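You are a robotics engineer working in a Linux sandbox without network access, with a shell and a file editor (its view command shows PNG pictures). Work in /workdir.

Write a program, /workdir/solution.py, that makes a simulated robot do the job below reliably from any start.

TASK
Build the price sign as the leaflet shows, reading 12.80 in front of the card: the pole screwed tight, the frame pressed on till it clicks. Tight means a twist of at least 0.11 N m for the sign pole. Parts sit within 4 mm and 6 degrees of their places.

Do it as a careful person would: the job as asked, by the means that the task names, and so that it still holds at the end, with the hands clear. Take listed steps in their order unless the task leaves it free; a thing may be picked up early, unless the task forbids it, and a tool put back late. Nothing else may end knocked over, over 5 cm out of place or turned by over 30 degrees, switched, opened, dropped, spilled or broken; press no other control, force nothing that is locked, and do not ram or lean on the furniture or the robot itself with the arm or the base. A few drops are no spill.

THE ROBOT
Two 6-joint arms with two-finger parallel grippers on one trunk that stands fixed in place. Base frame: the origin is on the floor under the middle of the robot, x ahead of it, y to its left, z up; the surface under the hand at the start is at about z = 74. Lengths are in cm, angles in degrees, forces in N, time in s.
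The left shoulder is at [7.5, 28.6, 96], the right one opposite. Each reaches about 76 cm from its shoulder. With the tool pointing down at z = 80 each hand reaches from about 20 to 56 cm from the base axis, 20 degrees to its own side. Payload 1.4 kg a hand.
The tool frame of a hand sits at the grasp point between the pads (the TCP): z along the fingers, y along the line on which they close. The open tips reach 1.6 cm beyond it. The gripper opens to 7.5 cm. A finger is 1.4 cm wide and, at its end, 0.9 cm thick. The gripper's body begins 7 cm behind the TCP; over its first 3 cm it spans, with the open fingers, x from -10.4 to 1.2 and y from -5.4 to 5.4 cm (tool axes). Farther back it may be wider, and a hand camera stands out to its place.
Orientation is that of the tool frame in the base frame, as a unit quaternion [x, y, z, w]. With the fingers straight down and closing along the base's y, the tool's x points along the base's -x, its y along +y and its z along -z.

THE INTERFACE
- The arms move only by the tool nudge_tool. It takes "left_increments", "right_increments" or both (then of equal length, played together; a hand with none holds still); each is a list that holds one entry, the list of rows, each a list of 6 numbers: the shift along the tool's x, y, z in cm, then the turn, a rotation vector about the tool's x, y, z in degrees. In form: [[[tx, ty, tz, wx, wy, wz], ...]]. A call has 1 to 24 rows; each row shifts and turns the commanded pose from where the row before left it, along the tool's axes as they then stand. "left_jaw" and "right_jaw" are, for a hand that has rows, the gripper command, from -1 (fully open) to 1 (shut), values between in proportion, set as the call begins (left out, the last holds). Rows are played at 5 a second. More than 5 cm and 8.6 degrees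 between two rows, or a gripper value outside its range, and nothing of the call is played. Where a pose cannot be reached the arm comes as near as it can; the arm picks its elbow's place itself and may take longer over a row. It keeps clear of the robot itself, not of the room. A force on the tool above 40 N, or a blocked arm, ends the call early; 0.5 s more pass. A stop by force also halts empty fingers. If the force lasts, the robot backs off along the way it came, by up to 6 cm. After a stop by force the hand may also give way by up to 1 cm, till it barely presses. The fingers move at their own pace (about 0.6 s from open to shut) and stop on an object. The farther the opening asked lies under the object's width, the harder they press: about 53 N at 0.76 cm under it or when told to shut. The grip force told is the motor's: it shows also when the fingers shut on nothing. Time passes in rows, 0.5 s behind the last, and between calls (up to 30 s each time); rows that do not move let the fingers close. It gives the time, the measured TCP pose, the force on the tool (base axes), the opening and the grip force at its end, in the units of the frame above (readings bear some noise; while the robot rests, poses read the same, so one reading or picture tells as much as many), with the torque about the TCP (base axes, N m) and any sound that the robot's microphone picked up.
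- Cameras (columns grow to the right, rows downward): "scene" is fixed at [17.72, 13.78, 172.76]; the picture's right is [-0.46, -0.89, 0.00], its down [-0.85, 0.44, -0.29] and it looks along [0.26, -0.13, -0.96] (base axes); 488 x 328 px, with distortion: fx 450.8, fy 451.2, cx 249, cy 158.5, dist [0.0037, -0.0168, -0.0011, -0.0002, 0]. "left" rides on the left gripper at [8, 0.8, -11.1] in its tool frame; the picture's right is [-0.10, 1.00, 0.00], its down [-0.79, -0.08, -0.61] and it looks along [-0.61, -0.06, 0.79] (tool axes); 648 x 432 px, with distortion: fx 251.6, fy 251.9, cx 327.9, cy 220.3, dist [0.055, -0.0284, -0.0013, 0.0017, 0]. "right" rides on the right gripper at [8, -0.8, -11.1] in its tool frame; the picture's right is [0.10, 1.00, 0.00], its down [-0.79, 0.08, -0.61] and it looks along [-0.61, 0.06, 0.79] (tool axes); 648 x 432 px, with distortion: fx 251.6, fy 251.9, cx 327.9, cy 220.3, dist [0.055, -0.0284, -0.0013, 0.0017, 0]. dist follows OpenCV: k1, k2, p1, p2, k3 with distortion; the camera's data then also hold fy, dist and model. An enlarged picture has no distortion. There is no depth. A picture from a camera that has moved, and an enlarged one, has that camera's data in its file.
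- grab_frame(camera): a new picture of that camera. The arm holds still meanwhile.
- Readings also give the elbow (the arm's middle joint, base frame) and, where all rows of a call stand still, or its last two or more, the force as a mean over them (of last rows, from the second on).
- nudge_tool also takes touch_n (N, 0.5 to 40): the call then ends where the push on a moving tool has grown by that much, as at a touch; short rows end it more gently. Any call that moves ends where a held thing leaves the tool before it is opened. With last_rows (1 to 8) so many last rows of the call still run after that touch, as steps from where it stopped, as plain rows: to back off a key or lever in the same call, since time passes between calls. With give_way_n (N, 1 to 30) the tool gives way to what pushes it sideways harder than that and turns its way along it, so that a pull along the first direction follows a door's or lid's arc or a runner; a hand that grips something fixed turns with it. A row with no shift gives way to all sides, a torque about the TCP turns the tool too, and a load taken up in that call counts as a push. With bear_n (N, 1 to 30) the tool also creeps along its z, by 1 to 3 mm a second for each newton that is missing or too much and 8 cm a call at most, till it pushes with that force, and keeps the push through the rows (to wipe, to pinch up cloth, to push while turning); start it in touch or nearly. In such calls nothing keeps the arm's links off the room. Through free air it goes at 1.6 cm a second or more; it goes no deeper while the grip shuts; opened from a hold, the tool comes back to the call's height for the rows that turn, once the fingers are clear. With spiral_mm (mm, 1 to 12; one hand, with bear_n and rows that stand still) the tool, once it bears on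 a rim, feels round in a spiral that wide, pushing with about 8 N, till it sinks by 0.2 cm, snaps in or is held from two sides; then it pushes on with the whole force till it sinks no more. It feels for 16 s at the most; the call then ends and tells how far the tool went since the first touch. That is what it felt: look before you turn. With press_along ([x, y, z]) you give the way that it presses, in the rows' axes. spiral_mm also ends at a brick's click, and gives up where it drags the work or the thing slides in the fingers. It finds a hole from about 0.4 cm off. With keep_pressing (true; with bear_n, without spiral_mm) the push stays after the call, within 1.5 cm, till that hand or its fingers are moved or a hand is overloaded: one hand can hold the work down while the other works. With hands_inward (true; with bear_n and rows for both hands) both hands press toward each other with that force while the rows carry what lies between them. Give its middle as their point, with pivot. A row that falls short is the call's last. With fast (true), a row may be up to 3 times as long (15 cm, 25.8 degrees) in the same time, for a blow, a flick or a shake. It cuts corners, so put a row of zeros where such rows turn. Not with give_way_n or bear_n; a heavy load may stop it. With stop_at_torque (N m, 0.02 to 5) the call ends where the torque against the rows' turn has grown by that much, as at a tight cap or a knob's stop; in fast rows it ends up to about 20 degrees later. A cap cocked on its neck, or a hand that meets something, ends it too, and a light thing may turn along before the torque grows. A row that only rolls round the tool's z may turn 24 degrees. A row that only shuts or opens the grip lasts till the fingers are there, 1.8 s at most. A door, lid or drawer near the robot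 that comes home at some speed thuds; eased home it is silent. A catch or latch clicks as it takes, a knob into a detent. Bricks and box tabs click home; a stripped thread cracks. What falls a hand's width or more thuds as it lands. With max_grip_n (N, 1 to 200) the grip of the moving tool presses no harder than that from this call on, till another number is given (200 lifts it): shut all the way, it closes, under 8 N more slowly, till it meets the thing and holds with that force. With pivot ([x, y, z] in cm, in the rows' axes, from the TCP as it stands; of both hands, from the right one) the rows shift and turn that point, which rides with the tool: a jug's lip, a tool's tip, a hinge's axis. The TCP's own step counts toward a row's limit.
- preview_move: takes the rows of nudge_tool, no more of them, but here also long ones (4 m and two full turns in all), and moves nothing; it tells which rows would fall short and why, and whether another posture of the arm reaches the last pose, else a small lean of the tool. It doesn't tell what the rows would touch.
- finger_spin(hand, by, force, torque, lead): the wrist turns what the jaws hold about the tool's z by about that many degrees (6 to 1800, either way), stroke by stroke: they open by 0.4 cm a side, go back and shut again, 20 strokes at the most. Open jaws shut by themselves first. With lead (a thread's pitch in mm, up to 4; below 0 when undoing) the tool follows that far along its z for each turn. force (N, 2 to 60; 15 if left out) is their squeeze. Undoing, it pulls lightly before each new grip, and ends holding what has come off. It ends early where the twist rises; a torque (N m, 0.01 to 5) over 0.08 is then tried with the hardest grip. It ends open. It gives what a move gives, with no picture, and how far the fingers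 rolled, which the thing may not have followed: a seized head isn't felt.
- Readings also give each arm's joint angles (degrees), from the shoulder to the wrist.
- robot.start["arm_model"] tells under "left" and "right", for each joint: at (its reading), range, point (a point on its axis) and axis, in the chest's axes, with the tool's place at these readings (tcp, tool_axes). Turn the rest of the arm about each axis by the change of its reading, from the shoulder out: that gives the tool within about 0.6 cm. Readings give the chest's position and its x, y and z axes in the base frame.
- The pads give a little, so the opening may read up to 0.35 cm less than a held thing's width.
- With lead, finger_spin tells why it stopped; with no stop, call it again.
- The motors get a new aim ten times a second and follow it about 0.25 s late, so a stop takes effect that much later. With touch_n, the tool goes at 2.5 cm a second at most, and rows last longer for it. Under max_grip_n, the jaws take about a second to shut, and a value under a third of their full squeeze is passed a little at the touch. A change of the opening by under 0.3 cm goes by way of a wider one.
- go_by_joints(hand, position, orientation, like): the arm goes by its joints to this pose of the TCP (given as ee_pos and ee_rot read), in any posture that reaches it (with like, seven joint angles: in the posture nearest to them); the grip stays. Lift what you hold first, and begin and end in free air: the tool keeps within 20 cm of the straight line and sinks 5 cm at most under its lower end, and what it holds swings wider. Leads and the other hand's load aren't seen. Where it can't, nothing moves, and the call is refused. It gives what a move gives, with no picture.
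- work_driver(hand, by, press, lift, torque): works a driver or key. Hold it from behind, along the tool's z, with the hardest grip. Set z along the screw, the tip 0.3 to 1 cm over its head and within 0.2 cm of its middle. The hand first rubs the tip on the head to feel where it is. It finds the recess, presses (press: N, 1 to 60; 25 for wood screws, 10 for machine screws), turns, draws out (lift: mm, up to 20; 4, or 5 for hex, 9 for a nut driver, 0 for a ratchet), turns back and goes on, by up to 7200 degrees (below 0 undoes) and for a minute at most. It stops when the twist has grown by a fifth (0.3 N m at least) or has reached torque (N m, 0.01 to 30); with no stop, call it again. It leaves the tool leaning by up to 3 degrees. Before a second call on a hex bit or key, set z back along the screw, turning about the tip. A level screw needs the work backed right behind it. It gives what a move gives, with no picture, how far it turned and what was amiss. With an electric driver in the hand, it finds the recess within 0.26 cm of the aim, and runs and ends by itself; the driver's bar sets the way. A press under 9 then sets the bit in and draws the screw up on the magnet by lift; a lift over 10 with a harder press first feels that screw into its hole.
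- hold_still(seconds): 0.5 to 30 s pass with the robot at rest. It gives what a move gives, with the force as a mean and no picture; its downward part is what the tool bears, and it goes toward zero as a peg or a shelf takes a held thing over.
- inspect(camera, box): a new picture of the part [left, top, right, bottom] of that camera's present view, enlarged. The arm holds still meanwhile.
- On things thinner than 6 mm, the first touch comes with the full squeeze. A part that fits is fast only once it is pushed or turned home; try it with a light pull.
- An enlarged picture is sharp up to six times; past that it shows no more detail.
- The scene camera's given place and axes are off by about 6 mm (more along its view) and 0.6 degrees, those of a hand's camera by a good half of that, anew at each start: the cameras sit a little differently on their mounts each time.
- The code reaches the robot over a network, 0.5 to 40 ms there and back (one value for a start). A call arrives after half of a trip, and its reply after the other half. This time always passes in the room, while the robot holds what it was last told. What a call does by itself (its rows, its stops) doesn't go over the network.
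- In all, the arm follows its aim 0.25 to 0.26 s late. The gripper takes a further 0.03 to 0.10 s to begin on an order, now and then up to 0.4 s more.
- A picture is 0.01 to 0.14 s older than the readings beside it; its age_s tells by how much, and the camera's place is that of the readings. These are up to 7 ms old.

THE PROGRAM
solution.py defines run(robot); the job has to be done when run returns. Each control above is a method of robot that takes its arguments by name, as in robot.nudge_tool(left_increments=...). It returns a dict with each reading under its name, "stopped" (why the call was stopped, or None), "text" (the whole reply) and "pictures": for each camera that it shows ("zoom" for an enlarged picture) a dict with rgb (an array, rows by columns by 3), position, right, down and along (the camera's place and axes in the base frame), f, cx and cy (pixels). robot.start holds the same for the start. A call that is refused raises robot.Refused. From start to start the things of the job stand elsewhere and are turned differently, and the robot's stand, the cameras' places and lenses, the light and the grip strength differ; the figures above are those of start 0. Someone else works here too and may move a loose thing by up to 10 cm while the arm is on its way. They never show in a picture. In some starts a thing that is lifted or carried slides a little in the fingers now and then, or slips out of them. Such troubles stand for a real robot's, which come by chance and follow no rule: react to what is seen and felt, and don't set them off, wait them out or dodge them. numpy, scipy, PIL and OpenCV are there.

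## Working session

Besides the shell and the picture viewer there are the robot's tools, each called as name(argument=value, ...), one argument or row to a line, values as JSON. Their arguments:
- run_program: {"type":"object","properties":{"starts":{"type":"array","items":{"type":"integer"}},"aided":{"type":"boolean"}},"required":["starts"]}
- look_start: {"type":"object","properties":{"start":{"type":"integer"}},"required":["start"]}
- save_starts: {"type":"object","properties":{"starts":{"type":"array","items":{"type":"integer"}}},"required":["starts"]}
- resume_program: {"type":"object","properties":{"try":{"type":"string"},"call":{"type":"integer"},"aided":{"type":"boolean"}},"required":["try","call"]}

Start 0 reads:
clock: 0.0
left_ee_pos: [26.32, 7.25, 100.79]
left_ee_rot: [0.001, 1.0, -0.006, 0.001]
left_force: [-0.6, -0.9, 0.2]
left_wrist_torque: [-0.03, -0.01, 0.01]
left_finger_gap: 7.48
left_grip_force: 0.0
left_joint angles: [42.4, 14.0, 0.0, 82.5, 83.0, 89.6, 42.3]
left_elbow: [12.21, 24.42, 121.78]
right_ee_pos: [29.46, -15.86, 101.54]
right_ee_rot: [0.001, 1.0, 0.004, 0.002]
right_force: [0.8, -0.7, -0.9]
right_wrist_torque: [-0.02, 0.02, 0.01]
right_finger_gap: 7.48
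right_grip_force: 0.1
right_joint angles: [26.7, 8.9, 0.0, 86.9, 83.8, 89.7, 26.9]
right_elbow: [11.33, -27.22, 121.8]
chest position: [-0.0, -0.0, 95.99]
chest axes: [[1.0, 0.0, 0.0], [0.0, 1.0, 0.0], [0.0, 0.0, 1.0]]
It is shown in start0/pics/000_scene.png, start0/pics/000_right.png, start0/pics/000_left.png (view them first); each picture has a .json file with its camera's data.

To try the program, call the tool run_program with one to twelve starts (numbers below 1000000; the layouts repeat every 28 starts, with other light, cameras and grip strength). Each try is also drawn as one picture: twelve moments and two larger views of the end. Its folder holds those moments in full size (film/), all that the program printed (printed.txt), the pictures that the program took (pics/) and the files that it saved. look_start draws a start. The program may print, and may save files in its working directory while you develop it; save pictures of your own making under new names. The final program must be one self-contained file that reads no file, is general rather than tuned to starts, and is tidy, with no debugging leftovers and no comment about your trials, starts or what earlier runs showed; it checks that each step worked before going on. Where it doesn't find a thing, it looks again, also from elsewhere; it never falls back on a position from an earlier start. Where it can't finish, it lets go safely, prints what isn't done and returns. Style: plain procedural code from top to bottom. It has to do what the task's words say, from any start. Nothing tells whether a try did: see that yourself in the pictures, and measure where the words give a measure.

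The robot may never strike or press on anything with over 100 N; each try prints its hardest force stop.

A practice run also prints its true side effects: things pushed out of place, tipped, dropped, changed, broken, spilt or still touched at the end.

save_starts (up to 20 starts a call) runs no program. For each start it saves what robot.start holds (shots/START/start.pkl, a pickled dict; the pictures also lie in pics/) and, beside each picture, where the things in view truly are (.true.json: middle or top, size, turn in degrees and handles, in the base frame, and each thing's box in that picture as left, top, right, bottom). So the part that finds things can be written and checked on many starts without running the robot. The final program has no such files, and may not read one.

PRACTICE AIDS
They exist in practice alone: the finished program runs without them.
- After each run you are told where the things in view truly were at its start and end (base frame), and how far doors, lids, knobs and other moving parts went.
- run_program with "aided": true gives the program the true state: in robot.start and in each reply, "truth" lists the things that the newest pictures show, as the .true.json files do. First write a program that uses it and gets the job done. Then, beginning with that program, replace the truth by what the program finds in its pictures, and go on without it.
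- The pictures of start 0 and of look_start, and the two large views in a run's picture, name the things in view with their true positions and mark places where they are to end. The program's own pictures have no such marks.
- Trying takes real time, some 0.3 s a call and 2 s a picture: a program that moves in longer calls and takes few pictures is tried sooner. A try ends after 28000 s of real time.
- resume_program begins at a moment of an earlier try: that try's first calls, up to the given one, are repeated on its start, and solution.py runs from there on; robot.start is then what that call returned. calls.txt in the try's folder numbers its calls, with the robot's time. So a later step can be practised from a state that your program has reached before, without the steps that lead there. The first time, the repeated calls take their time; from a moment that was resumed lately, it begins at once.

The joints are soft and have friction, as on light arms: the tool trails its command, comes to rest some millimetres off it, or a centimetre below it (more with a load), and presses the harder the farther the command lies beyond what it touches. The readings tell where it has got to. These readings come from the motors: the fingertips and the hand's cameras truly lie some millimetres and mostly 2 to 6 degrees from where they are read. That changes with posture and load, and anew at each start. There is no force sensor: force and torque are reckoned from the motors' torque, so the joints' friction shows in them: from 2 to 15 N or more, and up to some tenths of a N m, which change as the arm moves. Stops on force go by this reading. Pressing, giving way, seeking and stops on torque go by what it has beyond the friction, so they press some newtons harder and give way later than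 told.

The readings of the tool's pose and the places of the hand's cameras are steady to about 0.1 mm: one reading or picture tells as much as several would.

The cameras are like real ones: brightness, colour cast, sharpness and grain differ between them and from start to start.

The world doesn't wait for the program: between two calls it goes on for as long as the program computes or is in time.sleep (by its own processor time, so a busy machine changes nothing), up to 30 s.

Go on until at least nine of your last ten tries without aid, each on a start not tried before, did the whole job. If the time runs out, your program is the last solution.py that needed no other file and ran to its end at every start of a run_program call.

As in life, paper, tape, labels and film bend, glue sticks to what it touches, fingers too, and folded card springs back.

```bash
cd /workdir && ls -laR . | head -50 && cat start0/pics/*.json; nproc; free -g; python3 -c "import cv2, scipy, numpy; print(cv2.__version__, scipy.__version__, numpy.__version__)"
```

```text
.:
total 16
drwxr-xr-x  4 agent agent 4096 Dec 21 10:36 .
drwxr-xr-x 22 root  root  4096 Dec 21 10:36 ..
drwxr-xr-x  2 agent agent 4096 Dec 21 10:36 pics
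drwxr-xr-x  3 agent agent 4096 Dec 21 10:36 start0

./pics:
total 8
drwxr-xr-x 2 agent agent 4096 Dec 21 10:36 .
drwxr-xr-x 4 agent agent 4096 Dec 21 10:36 ..

./start0:
total 12
drwxr-xr-x 3 agent agent 4096 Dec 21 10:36 .
drwxr-xr-x 4 agent agent 4096 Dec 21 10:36 ..
drwxr-xr-x 2 agent agent 4096 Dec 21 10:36 pics

./start0/pics:
total 976
drwxr-xr-x 2 agent agent   4096 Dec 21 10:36 .
drwxr-xr-x 3 agent agent   4096 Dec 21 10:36 ..
-rw-r--r-- 1 agent agent    275 Jan  1  1970 000_left.json
-rw-r--r-- 1 agent agent 365016 Jan  1  1970 000_left.png
-rw-r--r-- 1 agent agent    273 Jan  1  1970 000_right.json
-rw-r--r-- 1 agent agent 355213 Jan  1  1970 000_right.png
-rw-r--r-- 1 agent agent    274 Jan  1  1970 000_scene.json
-rw-r--r-- 1 agent agent 252390 Jan  1  1970 000_scene.png
{"position": [18.27, 8.12, 111.73], "right": [0.0984, 0.9951, -0.0099], "down": [0.7857, -0.0715, 0.6145], "along": [0.6107, -0.0682, -0.7889], "f": 251.6, "cx": 327.9, "cy": 220.3, "fy": 251.9, "dist": [0.055, -0.0284, -0.0013, 0.0017, 0], "model": "radial", "age_s": 0.047}{"position": [21.31, -16.68, 112.56], "right": [-0.096, 0.9953, 0.0091], "down": [0.7851, 0.0701, 0.6154], "along": [0.612, 0.0662, -0.7882], "f": 251.6, "cx": 327.9, "cy": 220.3, "fy": 251.9, "dist": [0.055, -0.0284, -0.0013, 0.0017, 0], "model": "radial", "age_s": 0.033}{"position": [17.72, 13.78, 172.76], "right": [-0.4578, -0.889, 0.0], "down": [-0.8505, 0.438, -0.2913], "along": [0.2589, -0.1334, -0.9566], "f": 450.8, "cx": 249.0, "cy": 158.5, "fy": 451.2, "dist": [0.0037, -0.0168, -0.0011, -0.0002, 0], "model": "radial", "age_s": 0.05}2
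               total        used        free      shared  buff/cache   available
Mem:               3           0           3           0           0           3
Swap:              0           0           0
4.12.0 1.16.1 2.3.5
```

View /workdir/start0/pics/000_scene.png

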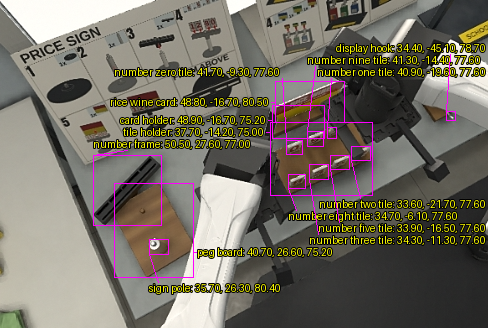

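View /workdir/start0/pics/000_right.png

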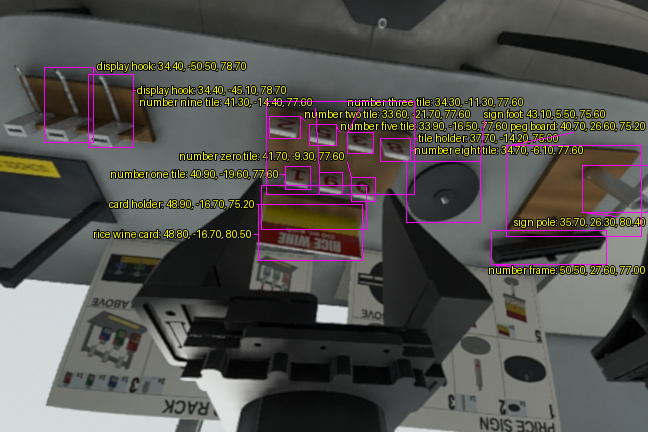

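View /workdir/start0/pics/000_left.png

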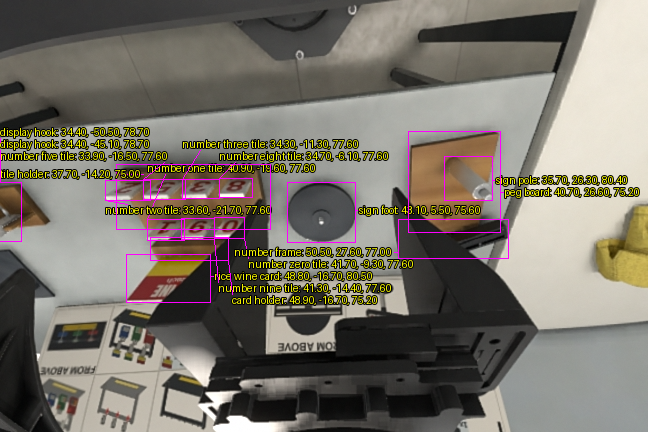

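save_starts(
  starts=[0,1,2,3,4,5,6,7,8,9,10,11,12,13],
)

```text
shots/0: start.pkl, pics/000_scene.true.json, pics/000_right.true.json, pics/000_left.true.json
shots/1: start.pkl, pics/000_scene.true.json, pics/000_right.true.json, pics/000_left.true.json
shots/2: start.pkl, pics/000_scene.true.json, pics/000_right.true.json, pics/000_left.true.json
shots/3: start.pkl, pics/000_scene.true.json, pics/000_right.true.json, pics/000_left.true.json
shots/4: start.pkl, pics/000_scene.true.json, pics/000_right.true.json, pics/000_left.true.json
start 5: the simulator could not run this start; take another
shots/6: start.pkl, pics/000_scene.true.json, pics/000_right.true.json, pics/000_left.true.json
shots/7: start.pkl, pics/000_scene.true.json, pics/000_right.true.json, pics/000_left.true.json
shots/8: start.pkl, pics/000_scene.true.json, pics/000_right.true.json, pics/000_left.true.json
shots/9: start.pkl, pics/000_scene.true.json, pics/000_right.true.json, pics/000_left.true.json
shots/10: start.pkl, pics/000_scene.true.json, pics/000_right.true.json, pics/000_left.true.json
shots/11: start.pkl, pics/000_scene.true.json, pics/000_right.true.json, pics/000_left.true.json
shots/12: start.pkl, pics/000_scene.true.json, pics/000_right.true.json, pics/000_left.true.json
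shots/13: start.pkl, pics/000_scene.true.json, pics/000_right.true.json, pics/000_left.true.json
```

look_start(
  start=1,
)

```text
clock: 0.0
left_ee_pos: [25.23, 9.68, 101.88]
left_ee_rot: [0.002, 1.0, 0.005, -0.009]
left_force: [-0.3, 0.4, 0.3]
left_wrist_torque: [0.03, 0.03, 0.01]
left_finger_gap: 7.52
left_grip_force: 0.1
left_joint angles: [40.6, 10.3, 0.0, 84.7, 86.2, 89.8, 40.4]
left_elbow: [11.06, 25.69, 122.16]
right_ee_pos: [35.06, -18.29, 95.7]
right_ee_rot: [0.0, 1.0, 0.004, 0.002]
right_force: [0.9, -0.8, -0.3]
right_wrist_torque: [0.02, 0.04, 0.0]
right_finger_gap: 7.48
right_grip_force: 0.1
right_joint angles: [19.1, 17.9, 0.0, 89.0, 72.8, 89.6, 19.2]
right_elbow: [15.65, -26.68, 121.17]
chest position: [0.01, -0.0, 95.99]
chest axes: [[1.0, 0.0, 0.0], [0.0, 1.0, 0.0], [0.0, 0.0, 1.0]]
pictures: runs/002_start1/pics/000_scene.png, runs/002_start1/pics/000_right.png, runs/002_start1/pics/000_left.png
```

```bash
cd /workdir && ls -R shots/0 && cat shots/0/pics/000_scene.true.json; echo; cat shots/0/pics/000_left.true.json; echo; python3 -c "
import pickle
d=pickle.load(open('shots/0/start.pkl','rb'))
for k,v in d.items():
    if k=='pictures':
        for c,p in v.items(): print(c,{a:(b.shape if a=='rgb' else b) for a,b in p.items()})
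    else: print(k,repr(v))
"
```

```text
shots/0:
pics
start.pkl

shots/0/pics:
000_left.json
000_left.png
000_left.true.json
000_right.json
000_right.png
000_right.true.json
000_scene.json
000_scene.png
000_scene.true.json
{"time_s": 0.0, "things": [{"name": "number one tile", "centre": [40.9, -19.6, 77.6], "size": [3.4, 0.6, 6.2], "yaw": -94.0, "tilt": 0, "foot_top_z": [74.5, 80.7], "box": [327, 127, 336, 138]}, {"name": "number two tile", "centre": [33.6, -21.7, 77.6], "size": [3.4, 0.6, 6.2], "yaw": -94.0, "tilt": 0, "foot_top_z": [74.5, 80.7], "box": [351, 146, 370, 160]}, {"name": "number eight tile", "centre": [34.7, -6.1, 77.6], "size": [3.4, 0.6, 6.2], "yaw": -94.0, "tilt": 0, "foot_top_z": [74.5, 80.7], "box": [288, 174, 305, 188]}, {"name": "number zero tile", "centre": [41.7, -9.3, 77.6], "size": [3.4, 0.6, 6.2], "yaw": -94.0, "tilt": 0, "foot_top_z": [74.5, 80.7], "box": [286, 140, 302, 154]}, {"name": "rice wine card", "centre": [48.8, -16.7, 80.5], "size": [16.4, 0.3, 12.0], "yaw": -94.0, "tilt": 1, "foot_top_z": [74.5, 86.5], "box": [275, 81, 344, 122]}, {"name": "sign pole", "centre": [35.7, 26.3, 80.4], "size": [2.2, 2.2, 10.5], "yaw": -87.0, "tilt": 0, "foot_top_z": [75.2, 85.7], "box": [149, 239, 168, 254]}, {"name": "number frame", "centre": [50.5, 27.6, 77.0], "size": [17.6, 3.0, 6.1], "yaw": 111.0, "tilt": 0, "foot_top_z": [74.0, 80.1], "box": [93, 155, 161, 225]}, {"name": "number five tile", "centre": [33.9, -16.5, 77.6], "size": [3.4, 0.6, 6.2], "yaw": -94.0, "tilt": 0, "foot_top_z": [74.5, 80.7], "box": [330, 155, 349, 169]}, {"name": "number three tile", "centre": [34.3, -11.3, 77.6], "size": [3.4, 0.6, 6.2], "yaw": -94.0, "tilt": 0, "foot_top_z": [74.5, 80.7], "box": [309, 164, 328, 179]}, {"name": "number nine tile", "centre": [41.3, -14.4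, 77.6], "size": [3.4, 0.6, 6.2], "yaw": -94.0, "tilt": 0, "foot_top_z": [74.5, 80.7], "box": [307, 131, 323, 146]}, {"name": "tile holder", "centre": [37.7, -14.2, 75.0], "size": [21.0, 10.4, 2.0], "yaw": -94.0, "tilt": 0, "foot_top_z": [74.0, 76.0], "box": [270, 122, 372, 195]}, {"name": "sign foot", "centre": [43.1, 5.5, 75.6], "size": [12.0, 12.0, 3.2], "yaw": -90.0, "tilt": 0, "foot_top_z": [74.0, 77.2]}, {"name": "card holder", "centre": [48.9, -16.7, 75.2], "size": [18.5, 5.0, 2.5], "yaw": -94.0, "tilt": 0, "foot_top_z": [74.0, 76.5], "box": [272, 105, 324, 138]}, {"name": "peg board", "centre": [40.7, 26.6, 75.2], "size": [12.0, 17.0, 2.4], "yaw": -87.0, "tilt": 0, "foot_top_z": [74.0, 76.4], "box": [114, 183, 193, 277]}, {"name": "display hook", "centre": [34.4, -45.1, 78.7], "size": [2.6, 7.8, 5.1], "yaw": -90.0, "tilt": 1, "foot_top_z": [76.1, 81.3], "box": [446, 111, 455, 120]}, {"name": "display hook", "centre": [34.4, -50.5, 78.7], "size": [2.6, 7.8, 5.1], "yaw": -90.0, "tilt": 1, "foot_top_z": [76.1, 81.3]}]}
{"time_s": 0.0, "things": [{"name": "number one tile", "centre": [40.9, -19.6, 77.6], "size": [3.4, 0.6, 6.2], "yaw": -94.0, "tilt": 0, "foot_top_z": [74.5, 80.7], "box": [147, 219, 184, 240]}, {"name": "number two tile", "centre": [33.6, -21.7, 77.6], "size": [3.4, 0.6, 6.2], "yaw": -94.0, "tilt": 0, "foot_top_z": [74.5, 80.7], "box": [105, 180, 150, 200]}, {"name": "number eight tile", "centre": [34.7, -6.1, 77.6], "size": [3.4, 0.6, 6.2], "yaw": -94.0, "tilt": 0, "foot_top_z": [74.5, 80.7], "box": [219, 178, 252, 197]}, {"name": "number zero tile", "centre": [41.7, -9.3, 77.6], "size": [3.4, 0.6, 6.2], "yaw": -94.0, "tilt": 0, "foot_top_z": [74.5, 80.7], "box": [214, 217, 244, 238]}, {"name": "rice wine card", "centre": [48.8, -16.7, 80.5], "size":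 [16.4, 0.3, 12.0], "yaw": -94.0, "tilt": 1, "foot_top_z": [74.5, 86.5], "box": [126, 254, 210, 302]}, {"name": "sign pole", "centre": [35.7, 26.3, 80.4], "size": [2.2, 2.2, 10.5], "yaw": -87.0, "tilt": 0, "foot_top_z": [75.2, 85.7], "box": [444, 156, 492, 200]}, {"name": "number frame", "centre": [50.5, 27.6, 77.0], "size": [17.6, 3.0, 6.1], "yaw": 111.0, "tilt": 0, "foot_top_z": [74.0, 80.1], "box": [398, 219, 508, 258]}, {"name": "number five tile", "centre": [33.9, -16.5, 77.6], "size": [3.4, 0.6, 6.2], "yaw": -94.0, "tilt": 0, "foot_top_z": [74.5, 80.7], "box": [143, 179, 185, 199]}, {"name": "number three tile", "centre": [34.3, -11.3, 77.6], "size": [3.4, 0.6, 6.2], "yaw": -94.0, "tilt": 0, "foot_top_z": [74.5, 80.7], "box": [182, 179, 219, 198]}, {"name": "number nine tile", "centre": [41.3, -14.4, 77.6], "size": [3.4, 0.6, 6.2], "yaw": -94.0, "tilt": 0, "foot_top_z": [74.5, 80.7], "box": [181, 218, 214, 239]}, {"name": "tile holder", "centre": [37.7, -14.2, 75.0], "size": [21.0, 10.4, 2.0], "yaw": -94.0, "tilt": 0, "foot_top_z": [74.0, 76.0], "box": [116, 164, 270, 229]}, {"name": "sign foot", "centre": [43.1, 5.5, 75.6], "size": [12.0, 12.0, 3.2], "yaw": -90.0, "tilt": 0, "foot_top_z": [74.0, 77.2], "box": [287, 182, 355, 242]}, {"name": "card holder", "centre": [48.9, -16.7, 75.2], "size": [18.5, 5.0, 2.5], "yaw": -94.0, "tilt": 0, "foot_top_z": [74.0, 76.5], "box": [150, 237, 228, 260]}, {"name": "peg board", "centre": [40.7, 26.6, 75.2], "size": [12.0, 17.0, 2.4], "yaw": -87.0, "tilt": 0, "foot_top_z": [74.0, 76.4], "box": [408, 131, 500, 232]}, {"name": "display hook", "centre": [34.4, -45.1, 78.7], "size": [2.6, 7.8, 5.1], "yaw": -90.0, "tilt": 1, "foot_top_z": [76.1, 81.3], "box": [-22, 182, 21, 241]}, {"name": "display hook", "centre": [34.4, -50.5, 78.7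], "size": [2.6, 7.8, 5.1], "yaw": -90.0, "tilt": 1, "foot_top_z": [76.1, 81.3], "box": [-44, 186, -5, 244]}]}
stopped None
text 'clock: 0.0\nleft_ee_pos: [26.32, 7.25, 100.79]\nleft_ee_rot: [0.001, 1.0, -0.006, 0.001]\nleft_force: [-0.6, -0.9, 0.2]\nleft_wrist_torque: [-0.03, -0.01, 0.01]\nleft_finger_gap: 7.48\nleft_grip_force: 0.0\nleft_joint angles: [42.4, 14.0, 0.0, 82.5, 83.0, 89.6, 42.3]\nleft_elbow: [12.21, 24.42, 121.78]\nright_ee_pos: [29.46, -15.86, 101.54]\nright_ee_rot: [0.001, 1.0, 0.004, 0.002]\nright_force: [0.8, -0.7, -0.9]\nright_wrist_torque: [-0.02, 0.02, 0.01]\nright_finger_gap: 7.48\nright_grip_force: 0.1\nright_joint angles: [26.7, 8.9, 0.0, 86.9, 83.8, 89.7, 26.9]\nright_elbow: [11.33, -27.22, 121.8]\nchest position: [-0.0, -0.0, 95.99]\nchest axes: [[1.0, 0.0, 0.0], [0.0, 1.0, 0.0], [0.0, 0.0, 1.0]]'
clock 0.0
left_ee_pos [26.32, 7.25, 100.79]
left_ee_rot [0.001, 1.0, -0.006, 0.001]
left_force [-0.6, -0.9, 0.2]
left_wrist_torque [-0.03, -0.01, 0.01]
left_finger_gap 7.48
left_grip_force 0.0
left_joint angles [42.4, 14.0, 0.0, 82.5, 83.0, 89.6, 42.3]
left_elbow [12.21, 24.42, 121.78]
right_ee_pos [29.46, -15.86, 101.54]
right_ee_rot [0.001, 1.0, 0.004, 0.002]
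right_force [0.8, -0.7, -0.9]
right_wrist_torque [-0.02, 0.02, 0.01]
right_finger_gap 7.48
right_grip_force 0.1
right_joint angles [26.7, 8.9, 0.0, 86.9, 83.8, 89.7, 26.9]
right_elbow [11.33, -27.22, 121.8]
chest position [-0.0, -0.0, 95.99]
chest axes [[1.0, 0.0, 0.0], [0.0, 1.0, 0.0], [0.0, 0.0, 1.0]]
scene {'position': array([ 17.72,  13.78, 172.76]), 'right': array([-0.4578, -0.889 ,  0.    ]), 'down': array([-0.8505,  0.438 , -0.2913]), 'along': array([ 0.2589, -0.1334, -0.9566]), 'f': 450.8, 'cx': 249.0, 'cy': 158.5, 'fy': 451.2, 'dist': array([ 0.0037, -0.0168, -0.0011, -0.0002,  0.    ]), 'model': 'radial', 'age_s': 0.05, 'rgb': (328, 488, 3)}
right {'position': array([ 21.31, -16.68, 112.56]), 'right': array([-0.096 ,  0.9953,  0.0091]), 'down': array([0.7851, 0.0701, 0.6154]), 'along': array([ 0.612 ,  0.0662, -0.7882]), 'f': 251.6, 'cx': 327.9, 'cy': 220.3, 'fy': 251.9, 'dist': array([ 0.055 , -0.0284, -0.0013,  0.0017,  0.    ]), 'model': 'radial', 'age_s': 0.033, 'rgb': (432, 648, 3)}
left {'position': array([ 18.27,   8.12, 111.73]), 'right': array([ 0.0984,  0.9951, -0.0099]), 'down': array([ 0.7857, -0.0715,  0.6145]), 'along': array([ 0.6107, -0.0682, -0.7889]), 'f': 251.6, 'cx': 327.9, 'cy': 220.3, 'fy': 251.9, 'dist': array([ 0.055 , -0.0284, -0.0013,  0.0017,  0.    ]), 'model': 'radial', 'age_s': 0.047, 'rgb': (432, 648, 3)}
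arm_model {'left': {'at': [42.42, 13.95, 0.0, 82.51, 83.02, 89.56, 42.33], 'range': [[-148.0, 173.0], [-88.0, 118.0], [0.0, 0.0], [2.0, 175.0], [-88.0, 88.0], [2.0, 178.0], [-118.0, 118.0]], 'point': [[6.0, 30.0, -4.09], [7.47, 28.65, 0.0], [7.47, 28.65, 0.0], [12.17, 24.35, 25.62], [30.64, 7.48, 28.83], [33.61, 4.77, 21.46], [30.7, 7.39, 17.9]], 'axis': [[0.0, 0.0, -1.0], [0.6746, 0.7382, 0.0], [0.0, 0.0, 0.0], [0.6746, 0.7382, 0.0], [0.6746, 0.7382, 0.0], [0.7381, -0.6746, 0.0091], [-0.0015, 0.0118, 0.9999]], 'slides': [False, False, False, False, False, False, False], 'tcp': [26.32, 7.24, 4.79], 'tool_axes': [[-1.0, 0.0017, -0.0016], [0.0017, 0.9999, -0.0118], [0.0015, -0.0118, -0.9999]]}, 'right': {'at': [26.73, 8.9, 0.0, 86.9, 83.85, 89.66, 26.86], 'range': [[-148.0, 173.0], [-88.0, 118.0], [0.0, 0.0], [2.0, 175.0], [-88.0, 88.0], [2.0, 178.0], [-118.0, 118.0]], 'point': [[6.0, -30.0, -4.09], [7.79, -29.1, 0.0], [7.79, -29.1, 0.0], [11.43, -27.26, 26.08], [33.75, -16.02, 29.57], [37.32, -14.23, 22.2], [33.8, -15.98, 18.64]], 'axis': [[0.0, 0.0, 1.0], [-0.4498, 0.8931, 0.0], [0.0, 0.0, 0.0], [-0.4498, 0.8931, 0.0], [-0.4498, 0.8931, 0.0], [-0.8931, -0.4498, -0.0061], [0.0028, 0.008, -1.0]], 'slides': [False, False, False, False, False, False, False], 'tcp': [29.44, -15.86, 5.53], 'tool_axes': [[-1.0, 0.0023, -0.0028], [0.0023, 1.0, 0.008], [0.0028, 0.008, -1.0]]}}
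```

View /workdir/runs/002_start1/pics/000_scene.png

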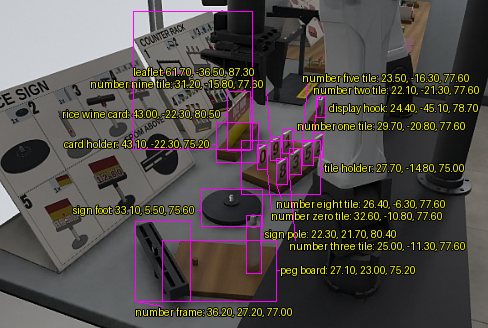

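save_starts(
  starts=[14,15,16,17,18,19,20,21,22,23,24,25,26,27,33],
)

```text
shots/14: start.pkl, pics/000_scene.true.json, pics/000_right.true.json, pics/000_left.true.json
shots/15: start.pkl, pics/000_scene.true.json, pics/000_right.true.json, pics/000_left.true.json
shots/16: start.pkl, pics/000_scene.true.json, pics/000_right.true.json, pics/000_left.true.json
shots/17: start.pkl, pics/000_scene.true.json, pics/000_right.true.json, pics/000_left.true.json
shots/18: start.pkl, pics/000_scene.true.json, pics/000_right.true.json, pics/000_left.true.json
shots/19: start.pkl, pics/000_scene.true.json, pics/000_right.true.json, pics/000_left.true.json
shots/20: start.pkl, pics/000_scene.true.json, pics/000_right.true.json, pics/000_left.true.json
shots/21: start.pkl, pics/000_scene.true.json, pics/000_right.true.json, pics/000_left.true.json
shots/22: start.pkl, pics/000_scene.true.json, pics/000_right.true.json, pics/000_left.true.json
shots/23: start.pkl, pics/000_scene.true.json, pics/000_right.true.json, pics/000_left.true.json
shots/24: start.pkl, pics/000_scene.true.json, pics/000_right.true.json, pics/000_left.true.json
shots/25: start.pkl, pics/000_scene.true.json, pics/000_right.true.json, pics/000_left.true.json
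shots/26: start.pkl, pics/000_scene.true.json, pics/000_right.true.json, pics/000_left.true.json
shots/27: start.pkl, pics/000_scene.true.json, pics/000_right.true.json, pics/000_left.true.json
shots/33: start.pkl, pics/000_scene.true.json, pics/000_right.true.json, pics/000_left.true.json
```

```bash
cd /workdir && mkdir -p dev && cat > dev/mont.py <<'E'
import pickle,glob,cv2,numpy as np,json,os
ss=sorted(int(s) for s in os.listdir('shots') if os.path.exists(f'shots/{s}/start.pkl'))
for cam in ['scene','left','right']:
    ims=[]
    for s in ss:
        d=pickle.load(open(f'shots/{s}/start.pkl','rb'))
        im=cv2.resize(d['pictures'][cam]['rgb'][:,:,::-1],(488,328)).copy()
        cv2.putText(im,str(s),(5,25),0,0.9,(0,0,255),2)
        ims.append(im)
    for k in range(0,len(ims),12):
        g=ims[k:k+12]
        while len(g)<12: g.append(np.zeros_like(ims[0]))
        cv2.imwrite(f'dev/m_{cam}_{k//12}.png',np.vstack([np.hstack(g[i:i+3]) for i in range(0,12,3)]))
for s in ss:
    d=pickle.load(open(f'shots/{s}/start.pkl','rb'))
    th={}
    for c in ['scene','left','right']:
        for t in json.load(open(f'shots/{s}/pics/000_{c}.true.json'))['things']: th[t['name']]=t
    p=d['pictures']['scene']
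    print(s,'cam',p['position'],p['f'],p['rgb'].shape,d['pictures']['left']['f'],d['pictures']['left']['rgb'].shape,'L',d['left_ee_pos'],'R',d['right_ee_pos'],d['chest position'])
    print('    ',' | '.join(f"{n.replace('number ','').replace(' tile','')} {t['centre']} {t['yaw']:.0f}" for n,t in sorted(th.items())))
E
python3 dev/mont.py
```

```text
0 cam [ 17.72  13.78 172.76] 450.8 (328, 488, 3) 251.6 (432, 648, 3) L [26.32, 7.25, 100.79] R [29.46, -15.86, 101.54] [-0.0, -0.0, 95.99]
     card holder [48.9, -16.7, 75.2] -94 | display hook [34.4, -50.5, 78.7] -90 | eight [34.7, -6.1, 77.6] -94 | five [33.9, -16.5, 77.6] -94 | frame [50.5, 27.6, 77.0] 111 | nine [41.3, -14.4, 77.6] -94 | one [40.9, -19.6, 77.6] -94 | three [34.3, -11.3, 77.6] -94 | two [33.6, -21.7, 77.6] -94 | zero [41.7, -9.3, 77.6] -94 | peg board [40.7, 26.6, 75.2] -87 | rice wine card [48.8, -16.7, 80.5] -94 | sign foot [43.1, 5.5, 75.6] -90 | sign pole [35.7, 26.3, 80.4] -87 | tile holder [37.7, -14.2, 75.0] -94
1 cam [  2.61  74.6  125.7 ] 450.8 (328, 488, 3) 251.6 (432, 648, 3) L [25.23, 9.68, 101.88] R [35.06, -18.29, 95.7] [0.01, -0.0, 95.99]
     card holder [43.1, -22.3, 75.2] -86 | display hook [24.4, -45.1, 78.7] -90 | leaflet [61.7, -36.5, 87.3] -90 | eight [26.4, -6.3, 77.6] -106 | five [23.5, -16.3, 77.6] -106 | frame [36.2, 27.2, 77.0] 140 | nine [31.2, -15.8, 77.6] -106 | one [29.7, -20.8, 77.6] -106 | three [25.0, -11.3, 77.6] -106 | two [22.1, -21.3, 77.6] -106 | zero [32.6, -10.8, 77.6] -106 | peg board [27.1, 23.0, 75.2] -75 | rice wine card [43.0, -22.3, 80.5] -86 | sign foot [33.1, 5.5, 75.6] -90 | sign pole [22.3, 21.7, 80.4] -75 | tile holder [27.7, -14.8, 75.0] -106
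2 cam [-35.67  70.03 168.67] 450.8 (328, 488, 3) 251.6 (432, 648, 3) L [34.86, 18.71, 95.75] R [30.03, -14.57, 102.03] [-0.01, -0.0, 96.0]
     card holder [51.0, -8.3, 75.2] -87 | display hook [29.4, -40.1, 78.7] -90 | leaflet [66.0, 17.6, 87.3] -88 | eight [28.6, -8.5, 77.6] -75 | five [31.3, -18.5, 77.6] -75 | frame [43.3, 29.9, 76.6] 135 | nine [37.6, -14.2, 77.6] -75 | one [38.9, -19.2, 77.6] -75 | three [29.9, -13.5, 77.6] -75 | two [32.6, -23.5, 77.6] -75 | zero [36.2, -9.1, 77.6] -75 | peg board [34.2, 28.4, 75.2] -78 | rice wine card [50.9, -8.3, 80.5] -87 | sign foot [38.1, 10.5, 75.6] -90 | sign pole [29.3, 27.3, 80.4] -78 | tile holder [34.1, -15.1, 75.0] -75
3 cam [ 12.7   51.43 168.21] 327.7 (328, 488, 3) 251.6 (432, 648, 3) L [26.48, 46.39, 100.94] R [32.59, -52.62, 95.78] [0.01, 0.01, 96.0]
     chalk box [37.6, -63.5, 79.3] -95 | counter rack [56.9, -65.5, 83.5] -90 | crayon box [39.1, -81.5, 79.7] -84 | display hook [39.4, -40.1, 78.7] -90 | folded t-shirt [34.0, 72.0, 77.1] -89 | hook holder [41.4, -45.5, 76.8] -90 | eight [42.8, -3.5, 77.6] -120 | frame [57.0, 27.4, 78.2] -127 | one [42.5, -18.4, 77.6] -120 | two [34.9, -17.0, 77.6] -120 | zero [47.7, -9.4, 77.6] -120 | paper clip box [38.6, -72.5, 78.4] -87 | rice wine card [57.7, -16.8, 80.5] -100 | sign pole [44.4, 27.7, 80.4] -91
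4 cam [  6.44  79.28 118.02] 450.8 (328, 488, 3) 251.6 (432, 648, 3) L [31.72, 10.16, 95.79] R [26.26, -46.49, 98.2] [0.01, -0.01, 96.0]
     chalk box [27.6, -63.5, 79.3] -95 | display hook [29.4, -40.1, 78.7] -90 | hook holder [31.4, -45.5, 76.8] -90 | eight [33.8, -7.7, 77.6] -84 | frame [39.8, 30.8, 78.2] -96 | nine [41.7, -14.7, 77.6] -84 | one [42.3, -19.8, 77.6] -84 | three [34.3, -12.9, 77.6] -84 | two [35.4, -23.2, 77.6] -84 | zero [41.2, -9.5, 77.6] -84 | peg board [35.3, 31.3, 75.2] -96 | rice wine card [48.9, -14.2, 80.5] -89 | sign foot [38.1, 10.5, 75.6] -90 | sign pole [30.4, 31.8, 80.4] -96
6 cam [ 19.92 103.27 137.85] 450.8 (328, 488, 3) 251.6 (432, 648, 3) L [31.45, 11.04, 95.78] R [25.62, -47.29, 100.77] [0.01, -0.0, 96.01]
     chalk box [42.6, -68.5, 79.3] -95 | display hook [44.4, -55.9, 78.7] -90 | hook holder [46.4, -50.5, 76.8] -90 | eight [47.1, -5.2, 77.6] -94 | five [46.3, -15.6, 77.6] -94 | frame [57.4, 20.4, 76.4] -170 | one [53.3, -18.8, 77.6] -94 | three [46.7, -10.4, 77.6] -94 | two [45.9, -20.8, 77.6] -94 | zero [54.1, -8.4, 77.6] -94 | peg board [46.7, 23.6, 75.2] -103 | rice wine card [62.7, -12.8, 80.5] -84 | sign foot [53.1, 5.5, 75.6] -90 | sign pole [41.8, 24.7, 80.4] -103
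7 cam [ 29.26  47.27 155.87] 405.1 (328, 488, 3) 251.6 (432, 648, 3) L [26.66, 5.72, 95.78] R [28.43, -56.99, 95.82] [0.0, 0.01, 96.01]
     chalk box [37.6, -73.5, 79.3] -95 | display hook [39.4, -50.1, 78.7] -90 | hook holder [41.4, -55.5, 76.8] -90 | eight [44.6, -16.5, 77.6] -109 | frame [51.2, 17.9, 78.2] -10 | one [47.3, -31.1, 77.6] -109 | three [43.0, -21.4, 77.6] -109 | two [39.6, -31.2, 77.6] -109 | zero [50.6, -21.2, 77.6] -109 | paper clip box [38.6, -82.5, 78.4] -87 | peg board [43.7, 18.3, 75.2] -92 | rice wine card [60.4, -15.7, 80.5] -85 | sign foot [48.1, 0.5, 75.6] -90 | sign pole [38.7, 18.4, 80.4] -92
8 cam [ 13.08   7.14 176.37] 450.8 (328, 488, 3) 251.6 (432, 648, 3) L [27.45, 0.34, 95.81] R [19.8, -51.91, 95.81] [0.02, -0.01, 96.03]
     chalk box [27.6, -78.5, 79.3] -95 | display hook [29.4, -65.9, 78.7] -90 | hook holder [31.4, -60.5, 76.8] -90 | eight [33.5, -16.9, 77.6] -98 | five [32.0, -27.2, 77.6] -98 | frame [45.3, 10.6, 78.2] -43 | one [38.8, -30.8, 77.6] -98 | three [32.7, -22.1, 77.6] -98 | two [31.3, -32.4, 77.6] -98 | zero [40.2, -20.5, 77.6] -98 | peg board [38.5, 15.0, 75.2] -112 | rice wine card [49.0, -26.6, 80.5] -94 | sign foot [38.1, -4.5, 75.6] -90 | sign pole [33.8, 16.9, 80.4] -112
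9 cam [  0.67  93.19 166.24] 450.8 (328, 488, 3) 251.6 (432, 648, 3) L [25.52, 10.04, 101.17] R [35.77, -16.87, 95.72] [-0.01, -0.0, 96.01]
     card holder [47.1, -8.2, 75.2] -93 | display hook [29.4, -45.5, 78.7] -90 | hook holder [31.4, -45.5, 76.8] -90 | eight [32.8, -4.2, 77.6] -96 | five [31.6, -14.5, 77.6] -96 | frame [45.6, 29.4, 78.2] -104 | nine [39.1, -12.7, 77.6] -96 | one [38.5, -17.9, 77.6] -96 | three [32.2, -9.3, 77.6] -96 | two [31.1, -19.7, 77.6] -96 | zero [39.7, -7.5, 77.6] -96 | rice wine card [47.1, -8.2, 80.5] -93 | sign foot [38.1, 10.5, 75.6] -90 | sign pole [36.4, 31.8, 80.4] -104 | tile holder [35.5, -12.3, 75.0] -96
10 cam [ 10.54  73.28 112.96] 450.8 (328, 488, 3) 251.6 (432, 648, 3) L [27.09, 4.72, 95.73] R [21.15, -51.28, 95.77] [0.02, -0.01, 95.99]
     chalk box [22.6, -73.5, 79.3] -95 | display hook [24.4, -60.9, 78.7] -90 | hook holder [26.4, -55.5, 76.8] -90 | eight [28.5, -15.7, 77.6] -83 | five [29.7, -26.0, 77.6] -83 | frame [42.0, 17.5, 78.2] -112 | one [37.2, -27.8, 77.6] -83 | three [29.1, -20.9, 77.6] -83 | two [30.3, -31.2, 77.6] -83 | zero [36.0, -17.4, 77.6] -83 | peg board [37.9, 19.2, 75.2] -112 | rice wine card [43.6, -25.6, 80.5] -89 | sign foot [33.1, 0.5, 75.6] -90 | sign pole [33.2, 21.1, 80.4] -112
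11 cam [ 11.34  27.6  175.8 ] 445.9 (328, 488, 3) 251.6 (432, 648, 3) L [25.4, 47.33, 95.63] R [31.83, -10.45, 95.73] [0.01, -0.01, 96.0]
     card holder [47.8, -16.4, 75.2] -86 | folded t-shirt [25.0, 72.4, 75.0] -91 | eight [26.5, -3.1, 77.6] -66 | five [30.8, -12.6, 77.6] -66 | frame [50.3, 28.7, 78.2] -96 | nine [36.3, -7.3, 77.6] -66 | one [38.4, -12.0, 77.6] -66 | three [28.7, -7.9, 77.6] -66 | two [33.0, -17.4, 77.6] -66 | zero [34.2, -2.5, 77.6] -66 | peg board [42.6, 27.4, 75.2] -85 | rice wine card [47.8, -16.4, 80.5] -86 | sign foot [38.1, 10.5, 75.6] -90 | sign pole [37.6, 26.9, 80.4] -85 | tile holder [33.0, -8.8, 75.0] -66
12 cam [-49.68  76.05 212.83] 450.8 (328, 488, 3) 251.6 (432, 648, 3) L [29.45, 40.87, 95.62] R [36.26, -25.43, 95.73] [0.01, 0.0, 95.98]
     card holder [47.3, -21.5, 75.2] -106 | display hook [29.4, -50.1, 78.7] -90 | folded t-shirt [25.0, 62.4, 75.0] -91 | eight [25.5, -15.5, 77.6] -88 | five [25.8, -25.8, 77.6] -88 | frame [53.3, 14.5, 77.0] 80 | nine [32.9, -23.1, 77.6] -88 | one [33.1, -28.2, 77.6] -88 | three [25.6, -20.6, 77.6] -88 | two [25.9, -31.0, 77.6] -88 | zero [32.8, -17.9, 77.6] -88 | peg board [44.5, 21.3, 75.2] -123 | rice wine card [47.2, -21.4, 80.5] -106 | sign pole [40.3, 24.0, 80.4] -123 | tile holder [29.3, -23.1, 75.0] -88
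13 cam [ -1.81 106.64 151.23] 450.8 (328, 488, 3) 251.6 (432, 648, 3) L [32.93, 22.06, 95.74] R [30.95, -12.4, 95.75] [-0.0, -0.03, 96.0]
     card holder [54.3, -2.1, 75.2] -97 | display hook [34.4, -45.5, 78.7] -90 | eight [38.0, -1.1, 77.6] -98 | five [36.6, -11.4, 77.6] -98 | frame [58.0, 34.2, 75.5] -84 | nine [44.0, -9.8, 77.6] -98 | one [43.3, -15.0, 77.6] -98 | three [37.3, -6.3, 77.6] -98 | two [35.9, -16.6, 77.6] -98 | zero [44.8, -4.7, 77.6] -98 | peg board [45.1, 29.4, 75.2] -76 | rice wine card [54.2, -2.1, 80.5] -97 | sign foot [43.1, 10.5, 75.6] -90 | sign pole [40.2, 28.2, 80.4] -76 | tile holder [40.5, -9.3, 75.0] -98
14 cam [ -2.08  65.38 135.67] 450.8 (328, 488, 3) 251.6 (432, 648, 3) L [30.86, 13.13, 95.72] R [26.5, -46.09, 95.63] [-0.0, -0.01, 96.01]
     chalk box [32.6, -63.5, 79.3] -95 | display hook [34.4, -40.1, 78.7] -90 | hook holder [36.4, -45.5, 76.8] -90 | eight [39.3, -4.9, 77.6] -100 | frame [51.2, 31.0, 77.0] 57 | one [44.1, -19.0, 77.6] -100 | three [38.4, -10.1, 77.6] -100 | two [36.6, -20.3, 77.6] -100 | zero [45.9, -8.7, 77.6] -100 | paper clip box [33.6, -72.5, 78.4] -87 | peg board [40.6, 34.1, 75.2] -98 | rice wine card [52.9, -13.9, 80.5] -89 | sign foot [43.1, 10.5, 75.6] -90 | sign pole [35.7, 34.8, 80.4] -98
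15 cam [ 12.56 -56.43 161.98] 322.8 (328, 488, 3) 251.6 (432, 648, 3) L [25.56, 47.18, 98.1] R [26.66, -45.41, 99.84] [-0.01, -0.02, 95.99]
     chalk box [42.6, -63.5, 79.3] -95 | display hook [44.4, -40.1, 78.7] -90 | folded t-shirt [40.0, 72.5, 75.0] -91 | hook holder [46.4, -45.5, 76.8] -90 | eight [43.3, -3.0, 77.6] -83 | frame [54.3, 28.4, 78.2] -92 | one [52.1, -15.0, 77.6] -83 | two [45.3, -18.4, 77.6] -83 | zero [50.8, -4.6, 77.6] -83 | paper clip box [43.6, -72.5, 78.4] -87 | peg board [49.8, 28.6, 75.2] -92 | rice wine card [61.6, -10.0, 80.5] -108 | sign pole [44.8, 28.7, 80.4] -92
16 cam [  6.59  19.02 180.32] 423.1 (328, 488, 3) 251.6 (432, 648, 3) L [22.45, 49.56, 102.01] R [28.9, -42.08, 95.54] [-0.01, 0.0, 96.0]
     chalk box [32.6, -58.5, 79.3] -95 | counter rack [51.9, -60.5, 83.5] -90 | display hook [34.4, -35.1, 78.7] -90 | folded t-shirt [29.0, 77.0, 77.1] -89 | hook holder [36.4, -40.5, 76.8] -90 | eight [36.1, 2.3, 77.6] -113 | frame [48.9, 38.9, 78.2] -71 | one [37.7, -12.5, 77.6] -113 | two [30.1, -12.1, 77.6] -113 | zero [41.7, -2.9, 77.6] -113 | paper clip box [33.6, -67.5, 78.4] -87 | peg board [44.6, 37.5, 75.2] -71 | rice wine card [55.0, -1.2, 80.5] -90 | sign pole [39.9, 35.8, 80.4] -71
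17 cam [-12.56 105.72 120.69] 450.8 (328, 488, 3) 251.6 (432, 648, 3) L [26.76, 5.25, 95.78] R [33.14, -21.57, 95.74] [-0.0, -0.01, 96.01]
     card holder [43.4, -26.2, 75.2] -82 | display hook [24.4, -50.1, 78.7] -90 | leaflet [61.7, -41.5, 87.3] -90 | eight [27.4, -14.5, 77.6] -100 | five [25.5, -24.8, 77.6] -100 | frame [34.5, 23.7, 78.2] 151 | nine [33.1, -23.5, 77.6] -100 | one [32.1, -28.6, 77.6] -100 | three [26.4, -19.6, 77.6] -100 | two [24.6, -29.9, 77.6] -100 | zero [34.0, -18.4, 77.6] -100 | peg board [28.6, 21.1, 75.2] -76 | rice wine card [43.3, -26.2, 80.5] -82 | sign foot [33.1, 0.5, 75.6] -90 | sign pole [23.7, 19.9, 80.4] -76 | tile holder [29.5, -22.8, 75.0] -100
18 cam [-17.36  86.08 161.36] 450.8 (328, 488, 3) 251.6 (432, 648, 3) L [35.1, 17.3, 95.82] R [27.92, -44.09, 99.96] [-0.0, 0.0, 96.0]
     chalk box [42.6, -58.5, 79.3] -95 | display hook [44.4, -35.1, 78.7] -90 | hook holder [46.4, -40.5, 76.8] -90 | eight [41.5, 3.2, 77.6] -91 | five [41.2, -7.2, 77.6] -91 | frame [59.5, 32.1, 78.2] -119 | nine [48.5, -4.8, 77.6] -91 | one [48.4, -10.0, 77.6] -91 | three [41.4, -2.0, 77.6] -91 | two [41.1, -12.4, 77.6] -91 | zero [48.6, 0.4, 77.6] -91 | rice wine card [61.1, -11.7, 80.5] -108 | sign foot [53.1, 15.5, 75.6] -90 | sign pole [51.2, 36.8, 80.4] -119
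19 cam [-80.93 103.71 147.8 ] 450.8 (328, 488, 3) 251.6 (432, 648, 3) L [31.91, 9.97, 95.8] R [31.31, -11.89, 95.72] [-0.01, -0.01, 96.01]
     card holder [50.2, -8.4, 75.2] -89 | display hook [29.4, -45.1, 78.7] -90 | leaflet [64.8, 13.9, 87.3] -88 | eight [27.4, -11.1, 77.6] -78 | five [29.5, -21.3, 77.6] -78 | frame [45.7, 26.1, 77.0] -26 | nine [36.0, -17.2, 77.6] -78 | one [37.1, -22.3, 77.6] -78 | three [28.4, -16.2, 77.6] -78 | two [30.6, -26.3, 77.6] -78 | zero [35.0, -12.1, 77.6] -78 | peg board [35.3, 25.0, 75.2] -95 | rice wine card [50.1, -8.4, 80.5] -89 | sign foot [38.1, 5.5, 75.6] -90 | sign pole [30.3, 25.5, 80.4] -95 | tile holder [32.5, -18.0, 75.0] -78
20 cam [  2.87  12.47 211.96] 450.8 (328, 488, 3) 251.6 (432, 648, 3) L [32.41, 7.83, 95.8] R [30.8, -54.93, 95.7] [0.0, -0.0, 96.01]
     chalk box [37.6, -68.5, 79.3] -95 | display hook [39.4, -45.1, 78.7] -90 | hook holder [41.4, -50.5, 76.8] -90 | eight [39.4, -11.7, 77.6] -84 | frame [52.1, 22.0, 78.2] -122 | one [47.9, -23.9, 77.6] -84 | three [39.9, -16.9, 77.6] -84 | two [41.0, -27.2, 77.6] -84 | zero [46.8, -13.5, 77.6] -84 | paper clip box [38.6, -77.5, 78.4] -87 | peg board [48.3, 24.4, 75.2] -122 | rice wine card [54.3, -12.7, 80.5] -91 | sign foot [48.1, 5.5, 75.6] -90 | sign pole [44.0, 27.0, 80.4] -122
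21 cam [ -9.3    6.55 205.71] 450.8 (328, 488, 3) 251.6 (432, 648, 3) L [26.72, 4.86, 100.52] R [29.24, -26.48, 102.38] [0.0, -0.01, 95.99]
     card holder [43.0, -20.4, 75.2] -102 | display hook [24.4, -55.5, 78.7] -90 | eight [23.6, -11.8, 77.6] -95 | five [22.8, -22.2, 77.6] -95 | frame [31.7, 17.4, 78.2] -90 | nine [30.2, -20.1, 77.6] -95 | one [29.8, -25.3, 77.6] -95 | three [23.2, -17.0, 77.6] -95 | two [22.4, -27.3, 77.6] -95 | zero [30.6, -14.9, 77.6] -95 | peg board [27.2, 17.4, 75.2] -90 | rice wine card [42.9, -20.4, 80.5] -102 | sign foot [33.1, 0.5, 75.6] -90 | sign pole [22.2, 17.4, 80.4] -90 | tile holder [26.6, -19.8, 75.0] -95
22 cam [ -3.37  26.54 200.85] 450.8 (328, 488, 3) 251.6 (432, 648, 3) L [26.71, 6.42, 100.2] R [32.33, -22.72, 100.61] [0.01, -0.0, 96.0]
     card holder [46.9, -21.9, 75.2] -106 | display hook [29.4, -55.5, 78.7] -90 | eight [31.0, -14.4, 77.6] -103 | five [28.6, -24.5, 77.6] -103 | frame [47.5, 14.4, 76.5] 115 | nine [36.2, -23.6, 77.6] -103 | one [35.1, -28.7, 77.6] -103 | three [29.8, -19.5, 77.6] -103 | two [27.5, -29.6, 77.6] -103 | zero [37.4, -18.5, 77.6] -103 | peg board [38.4, 17.3, 75.2] -100 | rice wine card [46.8, -21.9, 80.5] -106 | sign foot [38.1, 0.5, 75.6] -90 | sign pole [33.4, 18.2, 80.4] -100 | tile holder [32.7, -22.8, 75.0] -103
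23 cam [-10.36 -65.92 140.28] 450.8 (328, 488, 3) 251.6 (432, 648, 3) L [27.29, 44.9, 98.98] R [25.01, -47.94, 101.67] [0.0, 0.0, 95.99]
     chalk box [37.6, -68.5, 79.3] -95 | display hook [39.4, -55.9, 78.7] -90 | folded t-shirt [35.0, 67.4, 75.0] -91 | hook holder [41.4, -50.5, 76.8] -90 | eight [44.2, -7.0, 77.6] -113 | frame [53.3, 26.3, 78.2] -69 | one [45.8, -21.8, 77.6] -113 | two [38.1, -21.4, 77.6] -113 | zero [49.8, -12.2, 77.6] -113 | paper clip box [38.6, -77.5, 78.4] -87 | peg board [49.1, 24.7, 75.2] -69 | rice wine card [57.5, -22.2, 80.5] -89 | sign pole [44.5, 22.9, 80.4] -69
24 cam [ 20.06  85.55 111.72] 450.8 (328, 488, 3) 251.6 (432, 648, 3) L [31.9, 10.17, 95.75] R [35.24, -18.05, 95.71] [0.02, -0.01, 96.0]
     card holder [41.7, -16.5, 75.2] -97 | display hook [24.4, -45.1, 78.7] -90 | leaflet [59.7, 12.8, 87.3] -96 | eight [23.2, -8.7, 77.6] -85 | five [24.1, -19.1, 77.6] -85 | frame [33.6, 25.8, 78.2] -52 | nine [31.0, -15.9, 77.6] -85 | one [31.5, -21.1, 77.6] -85 | three [23.6, -13.9, 77.6] -85 | two [24.5, -24.2, 77.6] -85 | zero [30.6, -10.7, 77.6] -85 | peg board [26.8, 24.2, 75.2] -88 | rice wine card [41.6, -16.5, 80.5] -97 | sign foot [33.1, 5.5, 75.6] -90 | sign pole [21.8, 24.0, 80.4] -88 | tile holder [27.4, -16.2, 75.0] -85
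25 cam [ 17.43   7.99 173.82] 450.8 (328, 488, 3) 251.6 (432, 648, 3) L [26.56, 7.18, 99.2] R [35.2, -23.31, 95.7] [0.02, -0.01, 96.01]
     card holder [48.4, -20.5, 75.2] -88 | display hook [29.4, -55.5, 78.7] -90 | eight [25.4, -13.3, 77.6] -86 | five [26.2, -23.7, 77.6] -86 | frame [49.3, 21.7, 75.5] -101 | nine [33.2, -20.6, 77.6] -86 | one [33.6, -25.7, 77.6] -86 | three [25.8, -18.5, 77.6] -86 | two [26.6, -28.9, 77.6] -86 | zero [32.8, -15.4, 77.6] -86 | peg board [34.8, 23.6, 75.2] -96 | rice wine card [48.3, -20.5, 80.5] -88 | sign foot [38.1, 0.5, 75.6] -90 | sign pole [29.8, 24.1, 80.4] -96 | tile holder [29.6, -20.8, 75.0] -86
26 cam [  7.62  50.53 161.86] 340.6 (328, 488, 3) 251.6 (432, 648, 3) L [29.58, 40.56, 95.59] R [21.41, -51.43, 95.66] [-0.0, -0.01, 96.02]
     chalk box [37.6, -78.5, 79.3] -95 | display hook [39.4, -65.9, 78.7] -90 | folded t-shirt [35.0, 57.4, 75.0] -91 | hook holder [41.4, -60.5, 76.8] -90 | eight [44.2, -22.8, 77.6] -88 | five [44.6, -33.1, 77.6] -88 | frame [59.9, 14.0, 78.2] -88 | one [51.9, -35.5, 77.6] -88 | three [44.4, -28.0, 77.6] -88 | two [44.8, -38.3, 77.6] -88 | zero [51.5, -25.1, 77.6] -88 | rice wine card [60.5, -22.4, 80.5] -87 | sign pole [50.4, 13.6, 80.4] -88
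27 cam [ 15.13  61.1  163.6 ] 322.9 (328, 488, 3) 251.6 (432, 648, 3) L [32.17, 53.15, 95.73] R [31.52, -10.95, 98.62] [0.01, 0.01, 96.0]
     card holder [55.2, -15.7, 75.2] -96 | display hook [39.4, -40.1, 78.7] -90 | folded t-shirt [35.0, 72.4, 75.0] -91 | eight [34.8, -1.6, 77.6] -92 | five [34.5, -12.0, 77.6] -92 | frame [53.6, 26.7, 78.2] 29 | nine [41.7, -9.6, 77.6] -92 | one [41.6, -14.8, 77.6] -92 | three [34.6, -6.8, 77.6] -92 | two [34.3, -17.2, 77.6] -92 | zero [41.9, -4.4, 77.6] -92 | peg board [50.5, 30.7, 75.2] -121 | rice wine card [55.1, -15.7, 80.5] -96 | sign pole [46.2, 33.2, 80.4] -121 | tile holder [38.1, -9.5, 75.0] -92
33 cam [ -6.6    5.14 209.44] 450.8 (328, 488, 3) 251.6 (432, 648, 3) L [26.01, 8.66, 101.16] R [30.7, -29.82, 101.09] [-0.0, -0.01, 96.0]
     card holder [42.6, -12.9, 75.2] -103 | display hook [24.4, -50.5, 78.7] -90 | eight [26.4, -5.2, 77.6] -94 | five [25.6, -15.5, 77.6] -94 | frame [32.2, 22.7, 78.2] -125 | nine [33.0, -13.4, 77.6] -94 | one [32.6, -18.6, 77.6] -94 | three [26.0, -10.3, 77.6] -94 | two [25.3, -20.7, 77.6] -94 | zero [33.4, -8.2, 77.6] -94 | peg board [28.5, 25.3, 75.2] -125 | rice wine card [42.5, -12.9, 80.5] -103 | sign foot [33.1, 5.5, 75.6] -90 | sign pole [24.4, 28.2, 80.4] -124 | tile holder [29.4, -13.2, 75.0] -94
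```

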